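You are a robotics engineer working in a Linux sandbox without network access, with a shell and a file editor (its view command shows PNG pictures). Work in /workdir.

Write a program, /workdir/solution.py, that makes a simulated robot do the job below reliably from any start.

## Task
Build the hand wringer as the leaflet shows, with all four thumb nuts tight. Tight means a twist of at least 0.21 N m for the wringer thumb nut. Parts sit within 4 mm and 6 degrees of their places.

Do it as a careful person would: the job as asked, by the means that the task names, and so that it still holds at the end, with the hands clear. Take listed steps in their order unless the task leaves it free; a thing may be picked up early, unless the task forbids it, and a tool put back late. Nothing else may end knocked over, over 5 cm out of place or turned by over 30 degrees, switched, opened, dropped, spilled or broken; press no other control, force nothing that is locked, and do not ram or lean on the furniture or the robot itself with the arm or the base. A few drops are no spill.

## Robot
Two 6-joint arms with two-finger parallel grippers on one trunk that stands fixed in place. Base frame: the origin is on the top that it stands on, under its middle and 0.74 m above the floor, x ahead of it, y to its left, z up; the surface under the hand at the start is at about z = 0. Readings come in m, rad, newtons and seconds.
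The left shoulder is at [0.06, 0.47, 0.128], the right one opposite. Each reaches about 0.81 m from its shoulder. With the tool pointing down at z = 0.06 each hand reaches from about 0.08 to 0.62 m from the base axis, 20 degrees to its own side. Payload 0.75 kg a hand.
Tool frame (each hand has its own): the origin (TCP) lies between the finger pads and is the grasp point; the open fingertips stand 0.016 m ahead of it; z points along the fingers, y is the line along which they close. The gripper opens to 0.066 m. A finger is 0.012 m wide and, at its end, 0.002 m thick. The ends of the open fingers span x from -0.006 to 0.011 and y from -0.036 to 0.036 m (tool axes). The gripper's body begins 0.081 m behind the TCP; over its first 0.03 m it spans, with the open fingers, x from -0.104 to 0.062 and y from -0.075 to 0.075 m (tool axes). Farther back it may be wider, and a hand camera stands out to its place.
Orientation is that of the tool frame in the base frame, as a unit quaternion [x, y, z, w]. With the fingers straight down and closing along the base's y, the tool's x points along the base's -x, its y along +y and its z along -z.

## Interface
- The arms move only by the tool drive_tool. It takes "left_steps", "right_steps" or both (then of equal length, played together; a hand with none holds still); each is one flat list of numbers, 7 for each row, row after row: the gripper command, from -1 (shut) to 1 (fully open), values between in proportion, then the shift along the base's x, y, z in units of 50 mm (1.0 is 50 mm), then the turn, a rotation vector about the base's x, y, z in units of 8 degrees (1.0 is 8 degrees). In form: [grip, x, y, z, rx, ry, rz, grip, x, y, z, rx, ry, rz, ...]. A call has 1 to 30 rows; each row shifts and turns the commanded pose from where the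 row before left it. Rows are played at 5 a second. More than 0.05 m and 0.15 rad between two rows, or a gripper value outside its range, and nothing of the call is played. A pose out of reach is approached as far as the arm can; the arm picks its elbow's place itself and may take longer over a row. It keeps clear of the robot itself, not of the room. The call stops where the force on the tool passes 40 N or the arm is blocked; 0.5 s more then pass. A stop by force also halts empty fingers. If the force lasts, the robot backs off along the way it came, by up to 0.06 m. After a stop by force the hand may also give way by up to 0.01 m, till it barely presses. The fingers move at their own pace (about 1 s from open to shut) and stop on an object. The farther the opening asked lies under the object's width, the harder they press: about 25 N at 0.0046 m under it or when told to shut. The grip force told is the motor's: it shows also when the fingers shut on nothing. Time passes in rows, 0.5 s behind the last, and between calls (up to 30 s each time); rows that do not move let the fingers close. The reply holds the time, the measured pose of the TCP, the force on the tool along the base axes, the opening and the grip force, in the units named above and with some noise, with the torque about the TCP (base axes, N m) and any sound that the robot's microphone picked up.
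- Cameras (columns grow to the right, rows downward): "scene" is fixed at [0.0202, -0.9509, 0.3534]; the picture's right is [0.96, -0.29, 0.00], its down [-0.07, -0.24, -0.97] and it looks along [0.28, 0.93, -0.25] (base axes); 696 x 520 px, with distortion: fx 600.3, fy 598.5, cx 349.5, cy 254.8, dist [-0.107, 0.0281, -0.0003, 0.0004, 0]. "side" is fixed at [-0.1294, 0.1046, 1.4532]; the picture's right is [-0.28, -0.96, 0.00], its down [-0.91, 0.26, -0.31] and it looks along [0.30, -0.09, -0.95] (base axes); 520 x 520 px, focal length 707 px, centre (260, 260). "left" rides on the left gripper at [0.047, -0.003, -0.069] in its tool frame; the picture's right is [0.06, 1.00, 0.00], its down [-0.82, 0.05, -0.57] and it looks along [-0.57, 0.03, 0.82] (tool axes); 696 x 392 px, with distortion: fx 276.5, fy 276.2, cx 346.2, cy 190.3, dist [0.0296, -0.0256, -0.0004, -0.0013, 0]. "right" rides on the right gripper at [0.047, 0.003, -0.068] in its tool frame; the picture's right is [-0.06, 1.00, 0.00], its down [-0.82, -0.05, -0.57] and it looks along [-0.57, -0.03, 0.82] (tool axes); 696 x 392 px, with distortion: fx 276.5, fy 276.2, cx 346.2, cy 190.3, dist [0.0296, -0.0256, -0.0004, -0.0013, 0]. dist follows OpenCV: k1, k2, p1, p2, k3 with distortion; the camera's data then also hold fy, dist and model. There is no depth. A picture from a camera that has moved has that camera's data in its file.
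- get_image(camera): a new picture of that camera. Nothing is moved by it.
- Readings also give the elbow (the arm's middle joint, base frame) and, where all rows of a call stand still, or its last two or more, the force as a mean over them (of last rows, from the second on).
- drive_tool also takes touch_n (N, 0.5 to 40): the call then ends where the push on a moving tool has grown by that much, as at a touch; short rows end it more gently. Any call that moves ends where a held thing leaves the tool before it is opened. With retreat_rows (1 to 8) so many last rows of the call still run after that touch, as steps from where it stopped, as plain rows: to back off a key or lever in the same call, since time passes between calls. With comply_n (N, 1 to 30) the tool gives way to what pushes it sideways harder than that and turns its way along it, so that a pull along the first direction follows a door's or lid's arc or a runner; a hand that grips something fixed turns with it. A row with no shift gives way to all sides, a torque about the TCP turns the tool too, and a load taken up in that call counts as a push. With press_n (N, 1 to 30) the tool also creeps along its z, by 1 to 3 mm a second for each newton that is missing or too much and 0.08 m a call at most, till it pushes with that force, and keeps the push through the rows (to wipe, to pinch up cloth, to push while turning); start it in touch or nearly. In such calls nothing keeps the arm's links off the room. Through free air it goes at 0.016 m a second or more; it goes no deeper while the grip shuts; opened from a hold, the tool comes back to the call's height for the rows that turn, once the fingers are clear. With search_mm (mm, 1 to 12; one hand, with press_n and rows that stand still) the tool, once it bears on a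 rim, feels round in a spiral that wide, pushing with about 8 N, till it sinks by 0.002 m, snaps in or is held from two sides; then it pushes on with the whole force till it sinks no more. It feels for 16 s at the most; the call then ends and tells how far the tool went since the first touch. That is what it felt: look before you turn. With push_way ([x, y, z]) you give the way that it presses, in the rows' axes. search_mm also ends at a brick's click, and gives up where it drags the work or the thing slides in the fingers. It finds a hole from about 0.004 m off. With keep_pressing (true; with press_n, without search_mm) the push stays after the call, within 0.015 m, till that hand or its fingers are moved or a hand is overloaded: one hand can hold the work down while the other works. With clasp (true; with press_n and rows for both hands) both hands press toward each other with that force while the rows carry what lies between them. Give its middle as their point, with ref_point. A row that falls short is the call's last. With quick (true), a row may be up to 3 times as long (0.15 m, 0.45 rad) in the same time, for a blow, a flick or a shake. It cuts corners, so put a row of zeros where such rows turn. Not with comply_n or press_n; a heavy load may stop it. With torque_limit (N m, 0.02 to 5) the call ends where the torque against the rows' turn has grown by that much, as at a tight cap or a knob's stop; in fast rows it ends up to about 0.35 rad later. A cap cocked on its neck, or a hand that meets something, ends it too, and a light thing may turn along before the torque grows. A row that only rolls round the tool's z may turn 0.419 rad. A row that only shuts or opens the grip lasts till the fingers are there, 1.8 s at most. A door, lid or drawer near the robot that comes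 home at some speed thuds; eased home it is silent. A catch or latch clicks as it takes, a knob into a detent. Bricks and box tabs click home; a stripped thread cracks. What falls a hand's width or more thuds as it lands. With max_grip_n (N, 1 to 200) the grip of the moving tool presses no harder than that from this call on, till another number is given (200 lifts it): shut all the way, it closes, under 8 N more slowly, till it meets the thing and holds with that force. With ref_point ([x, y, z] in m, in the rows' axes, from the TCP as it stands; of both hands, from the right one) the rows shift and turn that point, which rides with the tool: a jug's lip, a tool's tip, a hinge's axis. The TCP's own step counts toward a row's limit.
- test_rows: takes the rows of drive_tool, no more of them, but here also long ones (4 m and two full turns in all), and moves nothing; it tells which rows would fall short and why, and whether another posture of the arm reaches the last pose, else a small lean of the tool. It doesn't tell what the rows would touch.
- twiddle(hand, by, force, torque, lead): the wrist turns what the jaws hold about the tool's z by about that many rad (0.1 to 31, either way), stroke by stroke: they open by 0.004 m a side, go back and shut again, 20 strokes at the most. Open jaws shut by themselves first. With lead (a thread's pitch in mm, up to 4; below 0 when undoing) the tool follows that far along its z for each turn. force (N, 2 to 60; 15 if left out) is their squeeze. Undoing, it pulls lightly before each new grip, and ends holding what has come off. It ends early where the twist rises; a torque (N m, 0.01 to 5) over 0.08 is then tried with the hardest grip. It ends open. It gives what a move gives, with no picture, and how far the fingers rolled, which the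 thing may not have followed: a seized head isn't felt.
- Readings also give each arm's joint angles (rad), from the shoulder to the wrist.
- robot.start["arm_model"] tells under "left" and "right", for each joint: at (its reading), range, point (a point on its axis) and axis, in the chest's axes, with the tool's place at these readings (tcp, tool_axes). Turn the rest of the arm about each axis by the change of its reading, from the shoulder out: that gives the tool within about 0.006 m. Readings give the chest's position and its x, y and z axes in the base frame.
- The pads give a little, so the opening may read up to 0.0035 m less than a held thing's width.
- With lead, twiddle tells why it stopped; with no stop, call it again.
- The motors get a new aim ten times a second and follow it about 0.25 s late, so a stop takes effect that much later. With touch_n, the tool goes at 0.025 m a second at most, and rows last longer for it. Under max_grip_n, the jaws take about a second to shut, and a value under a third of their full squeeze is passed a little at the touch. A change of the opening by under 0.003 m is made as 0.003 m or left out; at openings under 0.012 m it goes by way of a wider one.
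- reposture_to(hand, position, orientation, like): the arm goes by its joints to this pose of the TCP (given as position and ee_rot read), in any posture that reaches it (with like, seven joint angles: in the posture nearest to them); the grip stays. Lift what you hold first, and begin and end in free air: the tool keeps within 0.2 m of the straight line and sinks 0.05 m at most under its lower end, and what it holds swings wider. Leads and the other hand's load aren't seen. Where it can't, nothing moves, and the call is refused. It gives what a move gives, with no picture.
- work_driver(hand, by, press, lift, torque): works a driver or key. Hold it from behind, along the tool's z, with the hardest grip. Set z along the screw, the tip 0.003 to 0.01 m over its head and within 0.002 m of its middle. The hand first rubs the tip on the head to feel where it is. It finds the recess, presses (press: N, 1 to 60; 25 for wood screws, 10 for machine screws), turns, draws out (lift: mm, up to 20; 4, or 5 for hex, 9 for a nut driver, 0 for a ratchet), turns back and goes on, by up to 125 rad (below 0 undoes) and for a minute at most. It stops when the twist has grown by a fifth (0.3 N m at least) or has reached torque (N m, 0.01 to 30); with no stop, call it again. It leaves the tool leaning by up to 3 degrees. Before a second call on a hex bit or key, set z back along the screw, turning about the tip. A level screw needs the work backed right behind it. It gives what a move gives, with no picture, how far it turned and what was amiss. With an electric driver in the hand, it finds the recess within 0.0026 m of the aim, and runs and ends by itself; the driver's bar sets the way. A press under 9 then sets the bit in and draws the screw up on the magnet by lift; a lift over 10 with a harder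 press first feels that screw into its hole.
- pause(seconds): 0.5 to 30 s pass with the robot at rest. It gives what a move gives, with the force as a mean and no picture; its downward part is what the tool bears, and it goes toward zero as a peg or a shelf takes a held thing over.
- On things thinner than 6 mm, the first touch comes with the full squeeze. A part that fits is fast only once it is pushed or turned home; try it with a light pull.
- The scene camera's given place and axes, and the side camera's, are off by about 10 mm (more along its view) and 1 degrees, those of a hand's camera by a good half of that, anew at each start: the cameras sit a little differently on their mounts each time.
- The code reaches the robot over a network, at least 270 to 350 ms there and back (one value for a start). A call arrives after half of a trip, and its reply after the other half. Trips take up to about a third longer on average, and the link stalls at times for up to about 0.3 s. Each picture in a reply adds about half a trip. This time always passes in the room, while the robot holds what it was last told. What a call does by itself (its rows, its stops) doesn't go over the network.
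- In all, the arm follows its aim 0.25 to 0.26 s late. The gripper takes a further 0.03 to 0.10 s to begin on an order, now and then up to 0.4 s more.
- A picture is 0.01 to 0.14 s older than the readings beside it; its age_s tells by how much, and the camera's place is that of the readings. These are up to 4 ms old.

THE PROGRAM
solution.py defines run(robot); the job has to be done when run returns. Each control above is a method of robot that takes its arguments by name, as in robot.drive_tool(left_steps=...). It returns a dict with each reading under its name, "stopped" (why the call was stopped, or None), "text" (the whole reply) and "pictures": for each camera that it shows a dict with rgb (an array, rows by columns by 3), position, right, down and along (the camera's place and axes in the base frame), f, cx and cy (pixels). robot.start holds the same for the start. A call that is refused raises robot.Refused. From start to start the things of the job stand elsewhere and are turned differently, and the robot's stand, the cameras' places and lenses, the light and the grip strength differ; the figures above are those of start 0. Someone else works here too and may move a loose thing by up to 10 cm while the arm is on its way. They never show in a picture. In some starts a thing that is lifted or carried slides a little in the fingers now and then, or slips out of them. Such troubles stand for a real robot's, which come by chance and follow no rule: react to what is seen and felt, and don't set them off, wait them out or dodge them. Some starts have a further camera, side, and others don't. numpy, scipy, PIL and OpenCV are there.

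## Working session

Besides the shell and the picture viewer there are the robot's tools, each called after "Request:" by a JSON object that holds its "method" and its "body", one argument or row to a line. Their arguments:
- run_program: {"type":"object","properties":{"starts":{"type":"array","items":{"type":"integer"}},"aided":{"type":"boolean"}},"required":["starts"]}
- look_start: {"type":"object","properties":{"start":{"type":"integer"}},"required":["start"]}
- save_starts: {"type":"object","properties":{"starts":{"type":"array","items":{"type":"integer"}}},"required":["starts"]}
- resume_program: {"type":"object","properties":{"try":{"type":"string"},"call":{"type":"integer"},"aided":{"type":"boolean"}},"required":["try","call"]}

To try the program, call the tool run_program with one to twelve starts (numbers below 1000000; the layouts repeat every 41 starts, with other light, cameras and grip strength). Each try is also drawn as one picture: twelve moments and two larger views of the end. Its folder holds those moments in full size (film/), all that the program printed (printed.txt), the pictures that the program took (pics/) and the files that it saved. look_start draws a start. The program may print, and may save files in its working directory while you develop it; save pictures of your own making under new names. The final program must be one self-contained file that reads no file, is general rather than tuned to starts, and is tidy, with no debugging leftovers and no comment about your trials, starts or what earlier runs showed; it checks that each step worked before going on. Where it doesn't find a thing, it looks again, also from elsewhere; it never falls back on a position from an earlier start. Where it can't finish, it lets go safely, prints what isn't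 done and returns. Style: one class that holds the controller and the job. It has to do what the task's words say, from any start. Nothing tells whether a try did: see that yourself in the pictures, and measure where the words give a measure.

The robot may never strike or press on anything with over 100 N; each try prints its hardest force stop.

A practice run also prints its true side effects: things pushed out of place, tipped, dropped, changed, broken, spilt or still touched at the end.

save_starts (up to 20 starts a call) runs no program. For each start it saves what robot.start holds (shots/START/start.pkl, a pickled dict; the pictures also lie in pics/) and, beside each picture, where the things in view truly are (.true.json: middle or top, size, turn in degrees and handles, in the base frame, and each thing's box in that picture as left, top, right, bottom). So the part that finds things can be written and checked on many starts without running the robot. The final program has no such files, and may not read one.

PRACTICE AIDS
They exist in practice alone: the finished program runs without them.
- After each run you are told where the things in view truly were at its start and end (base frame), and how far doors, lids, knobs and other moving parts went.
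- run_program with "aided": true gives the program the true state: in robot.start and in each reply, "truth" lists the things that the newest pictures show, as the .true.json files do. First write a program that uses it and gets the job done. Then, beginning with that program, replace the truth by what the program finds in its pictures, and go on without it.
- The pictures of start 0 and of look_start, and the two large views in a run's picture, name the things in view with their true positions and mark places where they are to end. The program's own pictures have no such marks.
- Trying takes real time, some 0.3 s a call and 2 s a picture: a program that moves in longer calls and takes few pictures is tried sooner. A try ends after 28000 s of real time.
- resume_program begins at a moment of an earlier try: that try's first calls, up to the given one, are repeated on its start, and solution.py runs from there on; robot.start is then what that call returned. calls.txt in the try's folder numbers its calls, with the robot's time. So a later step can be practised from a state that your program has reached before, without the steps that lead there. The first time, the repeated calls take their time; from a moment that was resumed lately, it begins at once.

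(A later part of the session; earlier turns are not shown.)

Request:
{"method": "run_program", "body": {
  "starts": [8,9,20,23,0,2,6,1,3,5,10,14],
  "aided": true
}}

```text
start 8: the program ran to its end; ended at 1935 s after 686 calls; force stops 0; side effects: wr frame was pushed out of place; picture: runs/016_start8/film.png
truly, at the start (base frame, m): drip pan middle [0.227, 0.001, 0.018], turned 40.0 degrees; drive roller middle [0.327, 0.277, 0.05], turned -90.0 degrees; pressure roller middle [0.247, 0.29, 0.05], turned -90.0 degrees; tall bearing block middle [0.423, -0.231, 0.029], turned -14.0 degrees; short bearing block middle [0.334, -0.38, 0.019], turned 162.0 degrees; tall bearing block middle [0.509, -0.292, 0.029], turned 90.0 degrees; short bearing block middle [0.438, -0.365, 0.019], turned -90.0 degrees; wringer yoke middle [0.48, 0.349, 0.019], turned -73.0 degrees; rubber buffer middle [0.511, -0.386, 0.019], turned -167.0 degrees; rubber buffer middle [0.297, -0.214, 0.019], turned -70.0 degrees; rubber buffer middle [0.289, -0.143, 0.019], turned 131.0 degrees; rubber buffer middle [0.383, -0.319, 0.019], turned -21.0 degrees; wringer thumb nut middle [0.489, -0.243, 0.017], turned 103.0 degrees; wringer thumb nut middle [0.462, -0.405, 0.017], turned 163.0 degrees; wringer thumb nut middle [0.351, -0.209, 0.017], turned -94.0 degrees; wringer thumb nut middle [0.227, -0.374, 0.017], turned 83.0 degrees
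truly, at the end (base frame, m): drip pan middle [0.362, 0.009, 0.032], turned 119.0 degrees; drive roller middle [0.37, -0.005, 0.064], turned -61.0 degrees; pressure roller middle [0.363, 0.007, 0.105], turned 119.0 degrees; tall bearing block middle [0.411, -0.078, 0.085], turned -61.0 degrees; short bearing block middle [0.41, -0.078, 0.116], turned -61.0 degrees; tall bearing block middle [0.316, 0.093, 0.085], turned 119.0 degrees; short bearing block middle [0.315, 0.093, 0.116], turned 119.0 degrees; wringer yoke middle [0.362, 0.008, 0.156], turned 119.0 degrees; rubber buffer middle [0.386, -0.091, 0.136], turned -113.0 degrees; rubber buffer middle [0.291, 0.079, 0.136], turned -116.0 degrees; rubber buffer middle [0.34, 0.107, 0.136], turned 138.0 degrees; rubber buffer middle [0.435, -0.064, 0.136], turned -113.0 degrees; wringer thumb nut middle [0.386, -0.092, 0.163], turned 14.0 degrees; wringer thumb nut middle [0.291, 0.08, 0.171], turned 147.0 degrees; wringer thumb nut middle [0.435, -0.064, 0.171], turned 107.0 degrees; wringer thumb nut middle [0.34, 0.107, 0.163], turned -94.0 degrees

start 9: the program ran to its end; ended at 1211 s after 493 calls; force stops 0; side effects: none; picture: runs/016_start9/film.png
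truly, at the start (base frame, m): drip pan middle [0.197, 0.099, 0.018], turned -76.0 degrees; drive roller middle [0.327, 0.327, 0.05], turned -90.0 degrees; pressure roller middle [0.247, 0.34, 0.05], turned -90.0 degrees; tall bearing block middle [0.438, -0.15, 0.029], turned -90.0 degrees; short bearing block middle [0.398, -0.241, 0.019], turned -18.0 degrees; tall bearing block middle [0.508, -0.355, 0.029], turned -173.0 degrees; short bearing block middle [0.431, -0.337, 0.019], turned -144.0 degrees; wringer yoke middle [0.488, 0.404, 0.019], turned -53.0 degrees; rubber buffer middle [0.325, -0.064, 0.019], turned 116.0 degrees; rubber buffer middle [0.339, -0.363, 0.019], turned 117.0 degrees; rubber buffer middle [0.281, -0.277, 0.019], turned -147.0 degrees; rubber buffer middle [0.247, -0.346, 0.019], turned -118.0 degrees; wringer thumb nut middle [0.268, -0.229, 0.017], turned 171.0 degrees; wringer thumb nut middle [0.198, -0.354, 0.017], turned -96.0 degrees; wringer thumb nut middle [0.204, -0.197, 0.017], turned 174.0 degrees; wringer thumb nut middle [0.508, -0.272, 0.017], turned 95.0 degrees
truly, at the end (base frame, m): drip pan middle [0.422, 0.051, 0.032], turned -88.0 degrees; drive roller middle [0.42, 0.037, 0.064], turned -88.0 degrees; pressure roller middle [0.421, 0.05, 0.105], turned 92.0 degrees; tall bearing block middle [0.418, 0.15, 0.085], turned 91.0 degrees; short bearing block middle [0.418, 0.15, 0.116], turned 91.0 degrees; tall bearing block middle [0.423, -0.047, 0.085], turned -88.0 degrees; short bearing block middle [0.423, -0.047, 0.116], turned 92.0 degrees; wringer yoke middle [0.235, -0.039, 0.019], turned -150.0 degrees; rubber buffer middle [0.525, 0.225, 0.015], turned 179.0 degrees; rubber buffer middle [0.39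, 0.148, 0.136], turned 159.0 degrees; rubber buffer middle [0.446, 0.15, 0.136], turned -76.0 degrees; rubber buffer middle [0.451, -0.046, 0.136], turned 99.0 degrees; wringer thumb nut middle [0.268, -0.229, 0.017], turned 171.0 degrees; wringer thumb nut middle [0.198, -0.354, 0.017], turned -96.0 degrees; wringer thumb nut middle [0.204, -0.197, 0.017], turned 174.0 degrees; wringer thumb nut middle [0.508, -0.272, 0.017], turned 95.0 degrees

start 20: the program ran to its end; ended at 1946 s after 704 calls; force stops 0; side effects: wr frame was pushed out of place; picture: runs/016_start20/film.png
truly, at the start (base frame, m): drip pan middle [0.225, 0.048, 0.018], turned 85.0 degrees; drive roller middle [0.327, 0.277, 0.05], turned -90.0 degrees; pressure roller middle [0.247, 0.29, 0.05], turned -90.0 degrees; tall bearing block middle [0.494, -0.267, 0.029], turned 148.0 degrees; short bearing block middle [0.393, -0.298, 0.019], turned -100.0 degrees; tall bearing block middle [0.317, -0.139, 0.029], turned 3.0 degrees; short bearing block middle [0.48, -0.377, 0.019], turned 50.0 degrees; wringer yoke middle [0.484, 0.37, 0.019], turned -111.0 degrees; rubber buffer middle [0.311, 0.118, 0.019], turned -51.0 degrees; rubber buffer middle [0.208, -0.143, 0.019], turned -94.0 degrees; rubber buffer middle [0.372, -0.422, 0.019], turned 126.0 degrees; rubber buffer middle [0.227, -0.355, 0.019], turned -150.0 degrees; wringer thumb nut middle [0.328, -0.409, 0.017], turned -156.0 degrees; wringer thumb nut middle [0.22, -0.42, 0.017], turned 113.0 degrees; wringer thumb nut middle [0.383, -0.232, 0.017], turned 103.0 degrees; wringer thumb nut middle [0.208, -0.191, 0.017], turned 64.0 degrees
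truly, at the end (base frame, m): drip pan middle [0.373, 0.002, 0.032], turned 107.0 degrees; drive roller middle [0.376, -0.01, 0.064], turned -74.0 degrees; pressure roller middle [0.372, 0.003, 0.105], turned 106.0 degrees; tall bearing block middle [0.399, -0.091, 0.085], turned 106.0 degrees; short bearing block middle [0.399, -0.09, 0.116], turned 106.0 degrees; tall bearing block middle [0.345, 0.098, 0.085], turned 106.0 degrees; short bearing block middle [0.345, 0.098, 0.116], turned 106.0 degrees; wringer yoke middle [0.371, 0.004, 0.156], turned -74.0 degrees; rubber buffer middle [0.371, 0.106, 0.136], turned -96.0 degrees; rubber buffer middle [0.317, 0.09, 0.136], turned 12.0 degrees; rubber buffer middle [0.372, -0.098, 0.136], turned -81.0 degrees; rubber buffer middle [0.426, -0.083, 0.136], turned 86.0 degrees; wringer thumb nut middle [0.372, -0.098, 0.163], turned 1.0 degrees; wringer thumb nut middle [0.426, -0.083, 0.163], turned 82.0 degrees; wringer thumb nut middle [0.318, 0.09, 0.171], turned 41.0 degrees; wringer thumb nut middle [0.371, 0.106, 0.163], turned 58.0 degrees

start 23: the program ran to its end; ended at 2081 s after 797 calls; force stops 0; side effects: none; picture: runs/016_start23/film.png
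truly, at the start (base frame, m): drip pan middle [0.21, 0.046, 0.018], turned 147.0 degrees; drive roller middle [0.327, 0.277, 0.05], turned -90.0 degrees; pressure roller middle [0.247, 0.29, 0.05], turned -90.0 degrees; tall bearing block middle [0.292, -0.414, 0.029], turned -101.0 degrees; short bearing block middle [0.414, -0.261, 0.019], turned -177.0 degrees; tall bearing block middle [0.493, -0.316, 0.029], turned -114.0 degrees; short bearing block middle [0.453, -0.412, 0.019], turned 97.0 degrees; wringer yoke middle [0.443, 0.323, 0.019], turned 79.0 degrees; rubber buffer middle [0.316, -0.098, 0.019], turned 160.0 degrees; rubber buffer middle [0.414, -0.19, 0.019], turned -110.0 degrees; rubber buffer middle [0.275, -0.157, 0.019], turned 151.0 degrees; rubber buffer middle [0.37, -0.296, 0.019], turned 91.0 degrees; wringer thumb nut middle [0.326, -0.225, 0.017], turned 121.0 degrees; wringer thumb nut middle [0.32, -0.28, 0.017], turned -85.0 degrees; wringer thumb nut middle [0.196, -0.204, 0.017], turned -151.0 degrees; wringer thumb nut middle [0.358, -0.152, 0.017], turned 48.0 degrees
truly, at the end (base frame, m): drip pan middle [0.444, 0.012, 0.032], turned 103.0 degrees; drive roller middle [0.448, 0.0, 0.064], turned -77.0 degrees; pressure roller middle [0.445, 0.013, 0.105], turned 103.0 degrees; tall bearing block middle [0.422, 0.11, 0.085], turned -77.0 degrees; short bearing block middle [0.466, -0.082, 0.116], turned -77.0 degrees; tall bearing block middle [0.467, -0.082, 0.085], turned 103.0 degrees; short bearing block middle [0.422, 0.108, 0.116], turned 103.0 degrees; wringer yoke middle [0.444, 0.014, 0.156], turned 103.0 degrees; rubber buffer middle [0.45, 0.116, 0.136], turned 132.0 degrees; rubber buffer middle [0.439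, -0.088, 0.136], turned -54.0 degrees; rubber buffer middle [0.396, 0.103, 0.136], turned 136.0 degrees; rubber buffer middle [0.494, -0.076, 0.136], turned -104.0 degrees; wringer thumb nut middle [0.395, 0.103, 0.17], turned -177.0 degrees; wringer thumb nut middle [0.494, -0.076, 0.171], turned 56.0 degrees; wringer thumb nut middle [0.45, 0.115, 0.163], turned -170.0 degrees; wringer thumb nut middle [0.439, -0.088, 0.163], turned 30.0 degrees

start 0: the program ran to its end; ended at 1022 s after 406 calls; force stops 0; side effects: wr buffer3 is still touched; picture: runs/016_start0/film.png
truly, at the start (base frame, m): drip pan middle [0.216, 0.039, 0.018], turned -96.0 degrees; drive roller middle [0.327, 0.277, 0.05], turned -90.0 degrees; pressure roller middle [0.247, 0.29, 0.05], turned -90.0 degrees; tall bearing block middle [0.417, -0.246, 0.029], turned 103.0 degrees; short bearing block middle [0.234, -0.159, 0.019], turned 29.0 degrees; tall bearing block middle [0.407, -0.161, 0.029], turned -85.0 degrees; short bearing block middle [0.518, -0.366, 0.018], turned 108.0 degrees; wringer yoke middle [0.529, 0.318, 0.018], turned -2.0 degrees; rubber buffer middle [0.362, -0.373, 0.019], turned -178.0 degrees; rubber buffer middle [0.502, -0.183, 0.019], turned 0.0 degrees; rubber buffer middle [0.302, -0.207, 0.019], turned -171.0 degrees; rubber buffer middle [0.264, -0.424, 0.019], turned -24.0 degrees; wringer thumb nut middle [0.19, -0.235, 0.017], turned 61.0 degrees; wringer thumb nut middle [0.191, -0.332, 0.017], turned 12.0 degrees; wringer thumb nut middle [0.228, -0.086, 0.017], turned 82.0 degrees; wringer thumb nut middle [0.427, -0.427, 0.017], turned 118.0 degrees
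truly, at the end (base frame, m): drip pan middle [0.422, -0.002, 0.032], turned -90.0 degrees; drive roller middle [0.423, -0.014, 0.064], turned -90.0 degrees; pressure roller middle [0.423, 0.0, 0.105], turned 90.0 degrees; tall bearing block middle [0.424, 0.098, 0.085], turned 90.0 degrees; short bearing block middle [0.422, 0.098, 0.116], turned 90.0 degrees; tall bearing block middle [0.424, -0.098, 0.085], turned -90.0 degrees; short bearing block middle [0.423, -0.097, 0.116], turned 90.0 degrees; wringer yoke middle [0.529, 0.318, 0.018], turned -2.0 degrees; rubber buffer middle [0.509, 0.062, 0.017], turned -80.0 degrees; rubber buffer middle [0.502, -0.183, 0.019], turned 0.0 degrees; rubber buffer middle [0.472, 0.148, 0.017], turned 9.0 degrees; rubber buffer middle [0.464, 0.114, 0.196], turned 171.0 degrees; wringer thumb nut middle [0.19, -0.235, 0.017], turned 61.0 degrees; wringer thumb nut middle [0.191, -0.332, 0.017], turned 12.0 degrees; wringer thumb nut middle [0.228, -0.086, 0.017], turned 82.0 degrees; wringer thumb nut middle [0.427, -0.427, 0.017], turned 118.0 degrees

start 2: the program ran to its end; ended at 245 s after 83 calls; force stops 0; side effects: none; picture: runs/016_start2/film.png
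truly, at the start (base frame, m): drip pan middle [0.218, 0.026, 0.018], turned 61.0 degrees; drive roller middle [0.327, 0.327, 0.05], turned -90.0 degrees; pressure roller middle [0.247, 0.34, 0.05], turned -90.0 degrees; tall bearing block middle [0.527, -0.24, 0.028], turned 82.0 degrees; short bearing block middle [0.336, -0.387, 0.018], turned -171.0 degrees; tall bearing block middle [0.436, -0.109, 0.029], turned -98.0 degrees; short bearing block middle [0.39, -0.291, 0.019], turned -178.0 degrees; wringer yoke middle [0.445, 0.401, 0.019], turned 84.0 degrees; rubber buffer middle [0.358, -0.117, 0.019], turned 6.0 degrees; rubber buffer middle [0.448, -0.362, 0.019], turned -147.0 degrees; rubber buffer middle [0.376, -0.173, 0.019], turned -175.0 degrees; rubber buffer middle [0.195, -0.345, 0.019], turned 135.0 degrees; wringer thumb nut middle [0.192, -0.183, 0.017], turned -107.0 degrees; wringer thumb nut middle [0.266, -0.357, 0.017], turned 120.0 degrees; wringer thumb nut middle [0.284, -0.11, 0.017], turned -104.0 degrees; wringer thumb nut middle [0.435, -0.263, 0.017], turned 148.0 degrees
truly, at the end (base frame, m): drip pan middle [0.425, 0.05, 0.034], turned 90.0 degrees; drive roller middle [0.327, 0.327, 0.05], turned -90.0 degrees; pressure roller middle [0.247, 0.34, 0.05], turned -90.0 degrees; tall bearing block middle [0.527, -0.24, 0.028], turned 82.0 degrees; short bearing block middle [0.336, -0.387, 0.018], turned -171.0 degrees; tall bearing block middle [0.436, -0.109, 0.029], turned -98.0 degrees; short bearing block middle [0.39, -0.291, 0.019], turned -178.0 degrees; wringer yoke middle [0.445, 0.401, 0.019], turned 84.0 degrees; rubber buffer middle [0.358, -0.117, 0.019], turned 6.0 degrees; rubber buffer middle [0.448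, -0.362, 0.019], turned -147.0 degrees; rubber buffer middle [0.376, -0.173, 0.019], turned -175.0 degrees; rubber buffer middle [0.195, -0.345, 0.019], turned 135.0 degrees; wringer thumb nut middle [0.192, -0.183, 0.017], turned -107.0 degrees; wringer thumb nut middle [0.266, -0.357, 0.017], turned 120.0 degrees; wringer thumb nut middle [0.284, -0.11, 0.017], turned -104.0 degrees; wringer thumb nut middle [0.435, -0.263, 0.017], turned 148.0 degrees

start 6: the program ran to its end; ended at 1544 s after 596 calls; force stops 0; side effects: wr frame was pushed out of place; picture: runs/016_start6/film.png
truly, at the start (base frame, m): drip pan middle [0.229, -0.058, 0.018], turned 112.0 degrees; drive roller middle [0.327, 0.277, 0.05], turned -90.0 degrees; pressure roller middle [0.247, 0.29, 0.05], turned -90.0 degrees; tall bearing block middle [0.385, -0.23, 0.029], turned 12.0 degrees; short bearing block middle [0.377, -0.438, 0.017], turned 58.0 degrees; tall bearing block middle [0.489, -0.428, 0.029], turned -147.0 degrees; short bearing block middle [0.512, -0.359, 0.019], turned -97.0 degrees; wringer yoke middle [0.501, 0.362, 0.019], turned -102.0 degrees; rubber buffer middle [0.335, -0.364, 0.019], turned -102.0 degrees; rubber buffer middle [0.373, -0.156, 0.019], turned 121.0 degrees; rubber buffer middle [0.309, -0.288, 0.019], turned 158.0 degrees; rubber buffer middle [0.239, -0.408, 0.019], turned -62.0 degrees; wringer thumb nut middle [0.467, -0.262, 0.017], turned 148.0 degrees; wringer thumb nut middle [0.192, -0.234, 0.017], turned 169.0 degrees; wringer thumb nut middle [0.2, -0.315, 0.017], turned -54.0 degrees; wringer thumb nut middle [0.267, -0.323, 0.017], turned -167.0 degrees
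truly, at the end (base frame, m): drip pan middle [0.368, 0.008, 0.032], turned 118.0 degrees; drive roller middle [0.373, -0.003, 0.064], turned -62.0 degrees; pressure roller middle [0.367, 0.009, 0.105], turned 118.0 degrees; tall bearing block middle [0.412, -0.078, 0.085], turned 118.0 degrees; short bearing block middle [0.412, -0.078, 0.116], turned 118.0 degrees; tall bearing block middle [0.321, 0.096, 0.085], turned -62.0 degrees; short bearing block middle [0.321, 0.097, 0.116], turned -62.0 degrees; wringer yoke middle [0.366, 0.01, 0.156], turned 118.0 degrees; rubber buffer middle [0.296, 0.084, 0.136], turned -54.0 degrees; rubber buffer middle [0.387, -0.09, 0.136], turned 25.0 degrees; rubber buffer middle [0.436, -0.064, 0.136], turned 43.0 degrees; rubber buffer middle [0.345, 0.109, 0.136], turned -167.0 degrees; wringer thumb nut middle [0.296, 0.083, 0.171], turned -169.0 degrees; wringer thumb nut middle [0.345, 0.109, 0.171], turned -62.0 degrees; wringer thumb nut middle [0.436, -0.065, 0.171], turned 102.0 degrees; wringer thumb nut middle [0.387, -0.091, 0.163], turned -13.0 degrees

start 1: the program ran to its end; ended at 2443 s after 841 calls; force stops 0; side effects: wr nut0 is still touched; picture: runs/016_start1/film.png
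truly, at the start (base frame, m): drip pan middle [0.179, -0.005, 0.017], turned -38.0 degrees; drive roller middle [0.327, 0.277, 0.05], turned -90.0 degrees; pressure roller middle [0.247, 0.29, 0.05], turned -90.0 degrees; tall bearing block middle [0.532, -0.335, 0.027], turned 132.0 degrees; short bearing block middle [0.267, -0.209, 0.019], turned 60.0 degrees; tall bearing block middle [0.445, -0.339, 0.029], turned 29.0 degrees; short bearing block middle [0.339, -0.435, 0.018], turned 38.0 degrees; wringer yoke middle [0.493, 0.354, 0.019], turned 37.0 degrees; rubber buffer middle [0.402, -0.407, 0.019], turned -81.0 degrees; rubber buffer middle [0.3, -0.305, 0.019], turned 15.0 degrees; rubber buffer middle [0.454, -0.15, 0.019], turned -3.0 degrees; rubber buffer middle [0.431, -0.196, 0.019], turned -29.0 degrees; wringer thumb nut middle [0.2, -0.318, 0.017], turned 158.0 degrees; wringer thumb nut middle [0.213, -0.149, 0.017], turned -121.0 degrees; wringer thumb nut middle [0.367, -0.178, 0.017], turned -177.0 degrees; wringer thumb nut middle [0.466, -0.44, 0.009], turned 113.0 degrees
truly, at the end (base frame, m): drip pan middle [0.424, -0.001, 0.032], turned -89.0 degrees; drive roller middle [0.424, -0.013, 0.064], turned -90.0 degrees; pressure roller middle [0.424, 0.001, 0.105], turned 90.0 degrees; tall bearing block middle [0.424, -0.097, 0.085], turned 91.0 degrees; short bearing block middle [0.424, 0.099, 0.116], turned 90.0 degrees; tall bearing block middle [0.423, 0.099, 0.085], turned 91.0 degrees; short bearing block middle [0.425, -0.097, 0.116], turned 91.0 degrees; wringer yoke middle [0.425, 0.001, 0.156], turned 90.0 degrees; rubber buffer middle [0.395, 0.099, 0.136], turned 96.0 degrees; rubber buffer middle [0.451, 0.099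, 0.136], turned -97.0 degrees; rubber buffer middle [0.396, -0.097, 0.136], turned -151.0 degrees; rubber buffer middle [0.453, -0.097, 0.136], turned 159.0 degrees; wringer thumb nut middle [0.452, -0.097, 0.163], turned -3.0 degrees; wringer thumb nut middle [0.451, 0.099, 0.167], turned 159.0 degrees; wringer thumb nut middle [0.396, -0.097, 0.163], turned 21.0 degrees; wringer thumb nut middle [0.395, 0.099, 0.163], turned -87.0 degrees

start 3: the program ran to its end; ended at 2301 s after 810 calls; force stops 0; side effects: none; picture: runs/016_start3/film.png
truly, at the start (base frame, m): drip pan middle [0.229, 0.029, 0.018], turned -169.0 degrees; drive roller middle [0.327, 0.277, 0.05], turned -90.0 degrees; pressure roller middle [0.247, 0.29, 0.05], turned -90.0 degrees; tall bearing block middle [0.468, -0.171, 0.029], turned 148.0 degrees; short bearing block middle [0.257, -0.126, 0.019], turned 72.0 degrees; tall bearing block middle [0.422, -0.444, 0.027], turned 157.0 degrees; short bearing block middle [0.414, -0.329, 0.019], turned 74.0 degrees; wringer yoke middle [0.469, 0.377, 0.019], turned -114.0 degrees; rubber buffer middle [0.455, -0.277, 0.019], turned -31.0 degrees; rubber buffer middle [0.345, -0.381, 0.019], turned -95.0 degrees; rubber buffer middle [0.387, -0.155, 0.019], turned 121.0 degrees; rubber buffer middle [0.19, -0.176, 0.019], turned 152.0 degrees; wringer thumb nut middle [0.18, -0.115, 0.012], turned 44.0 degrees; wringer thumb nut middle [0.222, -0.236, 0.017], turned 82.0 degrees; wringer thumb nut middle [0.517, -0.248, 0.017], turned -107.0 degrees; wringer thumb nut middle [0.265, -0.255, 0.017], turned -179.0 degrees
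truly, at the end (base frame, m): drip pan middle [0.423, -0.001, 0.032], turned -90.0 degrees; drive roller middle [0.423, -0.014, 0.064], turned -90.0 degrees; pressure roller middle [0.424, -0.002, 0.105], turned 90.0 degrees; tall bearing block middle [0.423, -0.099, 0.085], turned 90.0 degrees; short bearing block middle [0.423, 0.097, 0.116], turned 90.0 degrees; tall bearing block middle [0.423, 0.098, 0.085], turned 90.0 degrees; short bearing block middle [0.423, -0.099, 0.116], turned -90.0 degrees; wringer yoke middle [0.422, -0.001, 0.156], turned -91.0 degrees; rubber buffer middle [0.45, -0.099, 0.136], turned 111.0 degrees; rubber buffer middle [0.394, 0.098, 0.136], turned 113.0 degrees; rubber buffer middle [0.394, -0.098, 0.136], turned -9.0 degrees; rubber buffer middle [0.451, 0.097, 0.136], turned 102.0 degrees; wringer thumb nut middle [0.451, 0.098, 0.163], turned 33.0 degrees; wringer thumb nut middle [0.395, 0.098, 0.163], turned -123.0 degrees; wringer thumb nut middle [0.394, -0.098, 0.171], turned -137.0 degrees; wringer thumb nut middle [0.45, -0.098, 0.163], turned -33.0 degrees

start 5: the program ran to its end; ended at 2561 s after 1069 calls; force stops 0; side effects: none; picture: runs/016_start5/film.png
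truly, at the start (base frame, m): drip pan middle [0.184, 0.011, 0.017], turned 118.0 degrees; drive roller middle [0.327, 0.277, 0.05], turned -90.0 degrees; pressure roller middle [0.247, 0.29, 0.05], turned -90.0 degrees; tall bearing block middle [0.412, -0.209, 0.029], turned -32.0 degrees; short bearing block middle [0.198, -0.212, 0.019], turned 178.0 degrees; tall bearing block middle [0.394, -0.421, 0.029], turned 80.0 degrees; short bearing block middle [0.522, -0.37, 0.018], turned -102.0 degrees; wringer yoke middle [0.496, 0.359, 0.019], turned 28.0 degrees; rubber buffer middle [0.335, -0.065, 0.019], turned -90.0 degrees; rubber buffer middle [0.218, -0.36, 0.019], turned -25.0 degrees; rubber buffer middle [0.371, -0.293, 0.019], turned 76.0 degrees; rubber buffer middle [0.246, -0.125, 0.019], turned 104.0 degrees; wringer thumb nut middle [0.423, -0.317, 0.017], turned -38.0 degrees; wringer thumb nut middle [0.266, -0.331, 0.017], turned -139.0 degrees; wringer thumb nut middle [0.352, -0.178, 0.017], turned 80.0 degrees; wringer thumb nut middle [0.482, -0.272, 0.017], turned 129.0 degrees
truly, at the end (base frame, m): drip pan middle [0.42, -0.001, 0.032], turned 91.0 degrees; drive roller middle [0.422, -0.012, 0.064], turned -89.0 degrees; pressure roller middle [0.421, -0.001, 0.105], turned 91.0 degrees; tall bearing block middle [0.424, -0.098, 0.085], turned -89.0 degrees; short bearing block middle [0.419, 0.098, 0.116], turned -89.0 degrees; tall bearing block middle [0.419, 0.098, 0.085], turned 91.0 degrees; short bearing block middle [0.423, -0.098, 0.121], turned -89.0 degrees; wringer yoke middle [0.234, -0.09, 0.019], turned 61.0 degrees; rubber buffer middle [0.505, 0.093, 0.017], turned -53.0 degrees; rubber buffer middle [0.446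, 0.098, 0.136], turned -97.0 degrees; rubber buffer middle [0.417, 0.053, 0.035], turned -173.0 degrees; rubber buffer middle [0.521, 0.046, 0.017], turned -82.0 degrees; wringer thumb nut middle [0.423, -0.317, 0.017], turned -38.0 degrees; wringer thumb nut middle [0.266, -0.331, 0.017], turned -139.0 degrees; wringer thumb nut middle [0.352, -0.178, 0.017], turned 80.0 degrees; wringer thumb nut middle [0.482, -0.272, 0.017], turned 129.0 degrees

start 10: the program ran to its end; ended at 1675 s after 665 calls; force stops 0; side effects: wr frame was pushed out of place; picture: runs/016_start10/film.png
truly, at the start (base frame, m): drip pan middle [0.212, -0.061, 0.018], turned -172.0 degrees; drive roller middle [0.327, 0.277, 0.05], turned -90.0 degrees; pressure roller middle [0.247, 0.29, 0.05], turned -90.0 degrees; tall bearing block middle [0.398, -0.182, 0.029], turned 97.0 degrees; short bearing block middle [0.438, -0.255, 0.019], turned -90.0 degrees; tall bearing block middle [0.532, -0.343, 0.027], turned 112.0 degrees; short bearing block middle [0.474, -0.402, 0.019], turned -109.0 degrees; wringer yoke middle [0.435, 0.362, 0.019], turned 92.0 degrees; rubber buffer middle [0.276, -0.147, 0.019], turned 155.0 degrees; rubber buffer middle [0.213, -0.385, 0.019], turned -103.0 degrees; rubber buffer middle [0.401, -0.35, 0.019], turned -170.0 degrees; rubber buffer middle [0.318, -0.326, 0.019], turned 134.0 degrees; wringer thumb nut middle [0.305, -0.411, 0.017], turned -109.0 degrees; wringer thumb nut middle [0.379, -0.42, 0.017], turned 38.0 degrees; wringer thumb nut middle [0.311, -0.277, 0.017], turned 154.0 degrees; wringer thumb nut middle [0.363, -0.23, 0.017], turned -112.0 degrees
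truly, at the end (base frame, m): drip pan middle [0.355, 0.009, 0.032], turned -58.0 degrees; drive roller middle [0.364, -0.003, 0.064], turned -58.0 degrees; pressure roller middle [0.356, 0.009, 0.105], turned 122.0 degrees; tall bearing block middle [0.409, -0.075, 0.085], turned 122.0 degrees; short bearing block middle [0.408, -0.075, 0.116], turned 122.0 degrees; tall bearing block middle [0.305, 0.092, 0.085], turned 122.0 degrees; short bearing block middle [0.305, 0.092, 0.116], turned -58.0 degrees; wringer yoke middle [0.356, 0.009, 0.156], turned -58.0 degrees; rubber buffer middle [0.328, 0.106, 0.136], turned 175.0 degrees; rubber buffer middle [0.384, -0.089, 0.136], turned -73.0 degrees; rubber buffer middle [0.281, 0.077, 0.136], turned 8.0 degrees; rubber buffer middle [0.432, -0.06, 0.136], turned -38.0 degrees; wringer thumb nut middle [0.432, -0.06, 0.171], turned 154.0 degrees; wringer thumb nut middle [0.329, 0.106, 0.171], turned 152.0 degrees; wringer thumb nut middle [0.281, 0.077, 0.171], turned -172.0 degrees; wringer thumb nut middle [0.385, -0.09, 0.163], turned 37.0 degrees

start 14: the program ran to its end; ended at 1399 s after 536 calls; force stops 0; side effects: none; picture: runs/016_start14/film.png
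truly, at the start (base frame, m): drip pan middle [0.276, 0.005, 0.018], turned -79.0 degrees; drive roller middle [0.327, 0.277, 0.05], turned -90.0 degrees; pressure roller middle [0.247, 0.29, 0.05], turned -90.0 degrees; tall bearing block middle [0.442, -0.18, 0.029], turned 37.0 degrees; short bearing block middle [0.259, -0.201, 0.019], turned 147.0 degrees; tall bearing block middle [0.278, -0.414, 0.029], turned -176.0 degrees; short bearing block middle [0.354, -0.221, 0.019], turned 104.0 degrees; wringer yoke middle [0.448, 0.28, 0.019], turned -90.0 degrees; rubber buffer middle [0.189, 0.02, 0.019], turned -46.0 degrees; rubber buffer middle [0.193, -0.086, 0.019], turned 26.0 degrees; rubber buffer middle [0.369, -0.163, 0.019], turned 170.0 degrees; rubber buffer middle [0.514, -0.385, 0.019], turned -8.0 degrees; wringer thumb nut middle [0.18, -0.14, 0.012], turned -78.0 degrees; wringer thumb nut middle [0.191, -0.191, 0.017], turned -165.0 degrees; wringer thumb nut middle [0.283, -0.329, 0.017], turned 87.0 degrees; wringer thumb nut middle [0.218, -0.429, 0.017], turned -48.0 degrees
truly, at the end (base frame, m): drip pan middle [0.423, 0.0, 0.032], turned -89.0 degrees; drive roller middle [0.423, -0.014, 0.064], turned -90.0 degrees; pressure roller middle [0.423, -0.001, 0.105], turned 90.0 degrees; tall bearing block middle [0.424, -0.099, 0.085], turned -90.0 degrees; short bearing block middle [0.422, 0.097, 0.116], turned -90.0 degrees; tall bearing block middle [0.422, 0.098, 0.085], turned -90.0 degrees; short bearing block middle [0.424, -0.098, 0.121], turned -90.0 degrees; wringer yoke middle [0.236, 0.062, 0.019], turned -29.0 degrees; rubber buffer middle [0.527, 0.06, 0.018], turned 20.0 degrees; rubber buffer middle [0.515, 0.109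, 0.017], turned -4.0 degrees; rubber buffer middle [0.452, -0.098, 0.141], turned 67.0 degrees; rubber buffer middle [0.393, 0.097, 0.136], turned 112.0 degrees; wringer thumb nut middle [0.179, -0.14, 0.011], turned -78.0 degrees; wringer thumb nut middle [0.191, -0.191, 0.017], turned -165.0 degrees; wringer thumb nut middle [0.283, -0.329, 0.017], turned 87.0 degrees; wringer thumb nut middle [0.218, -0.429, 0.017], turned -48.0 degrees
```

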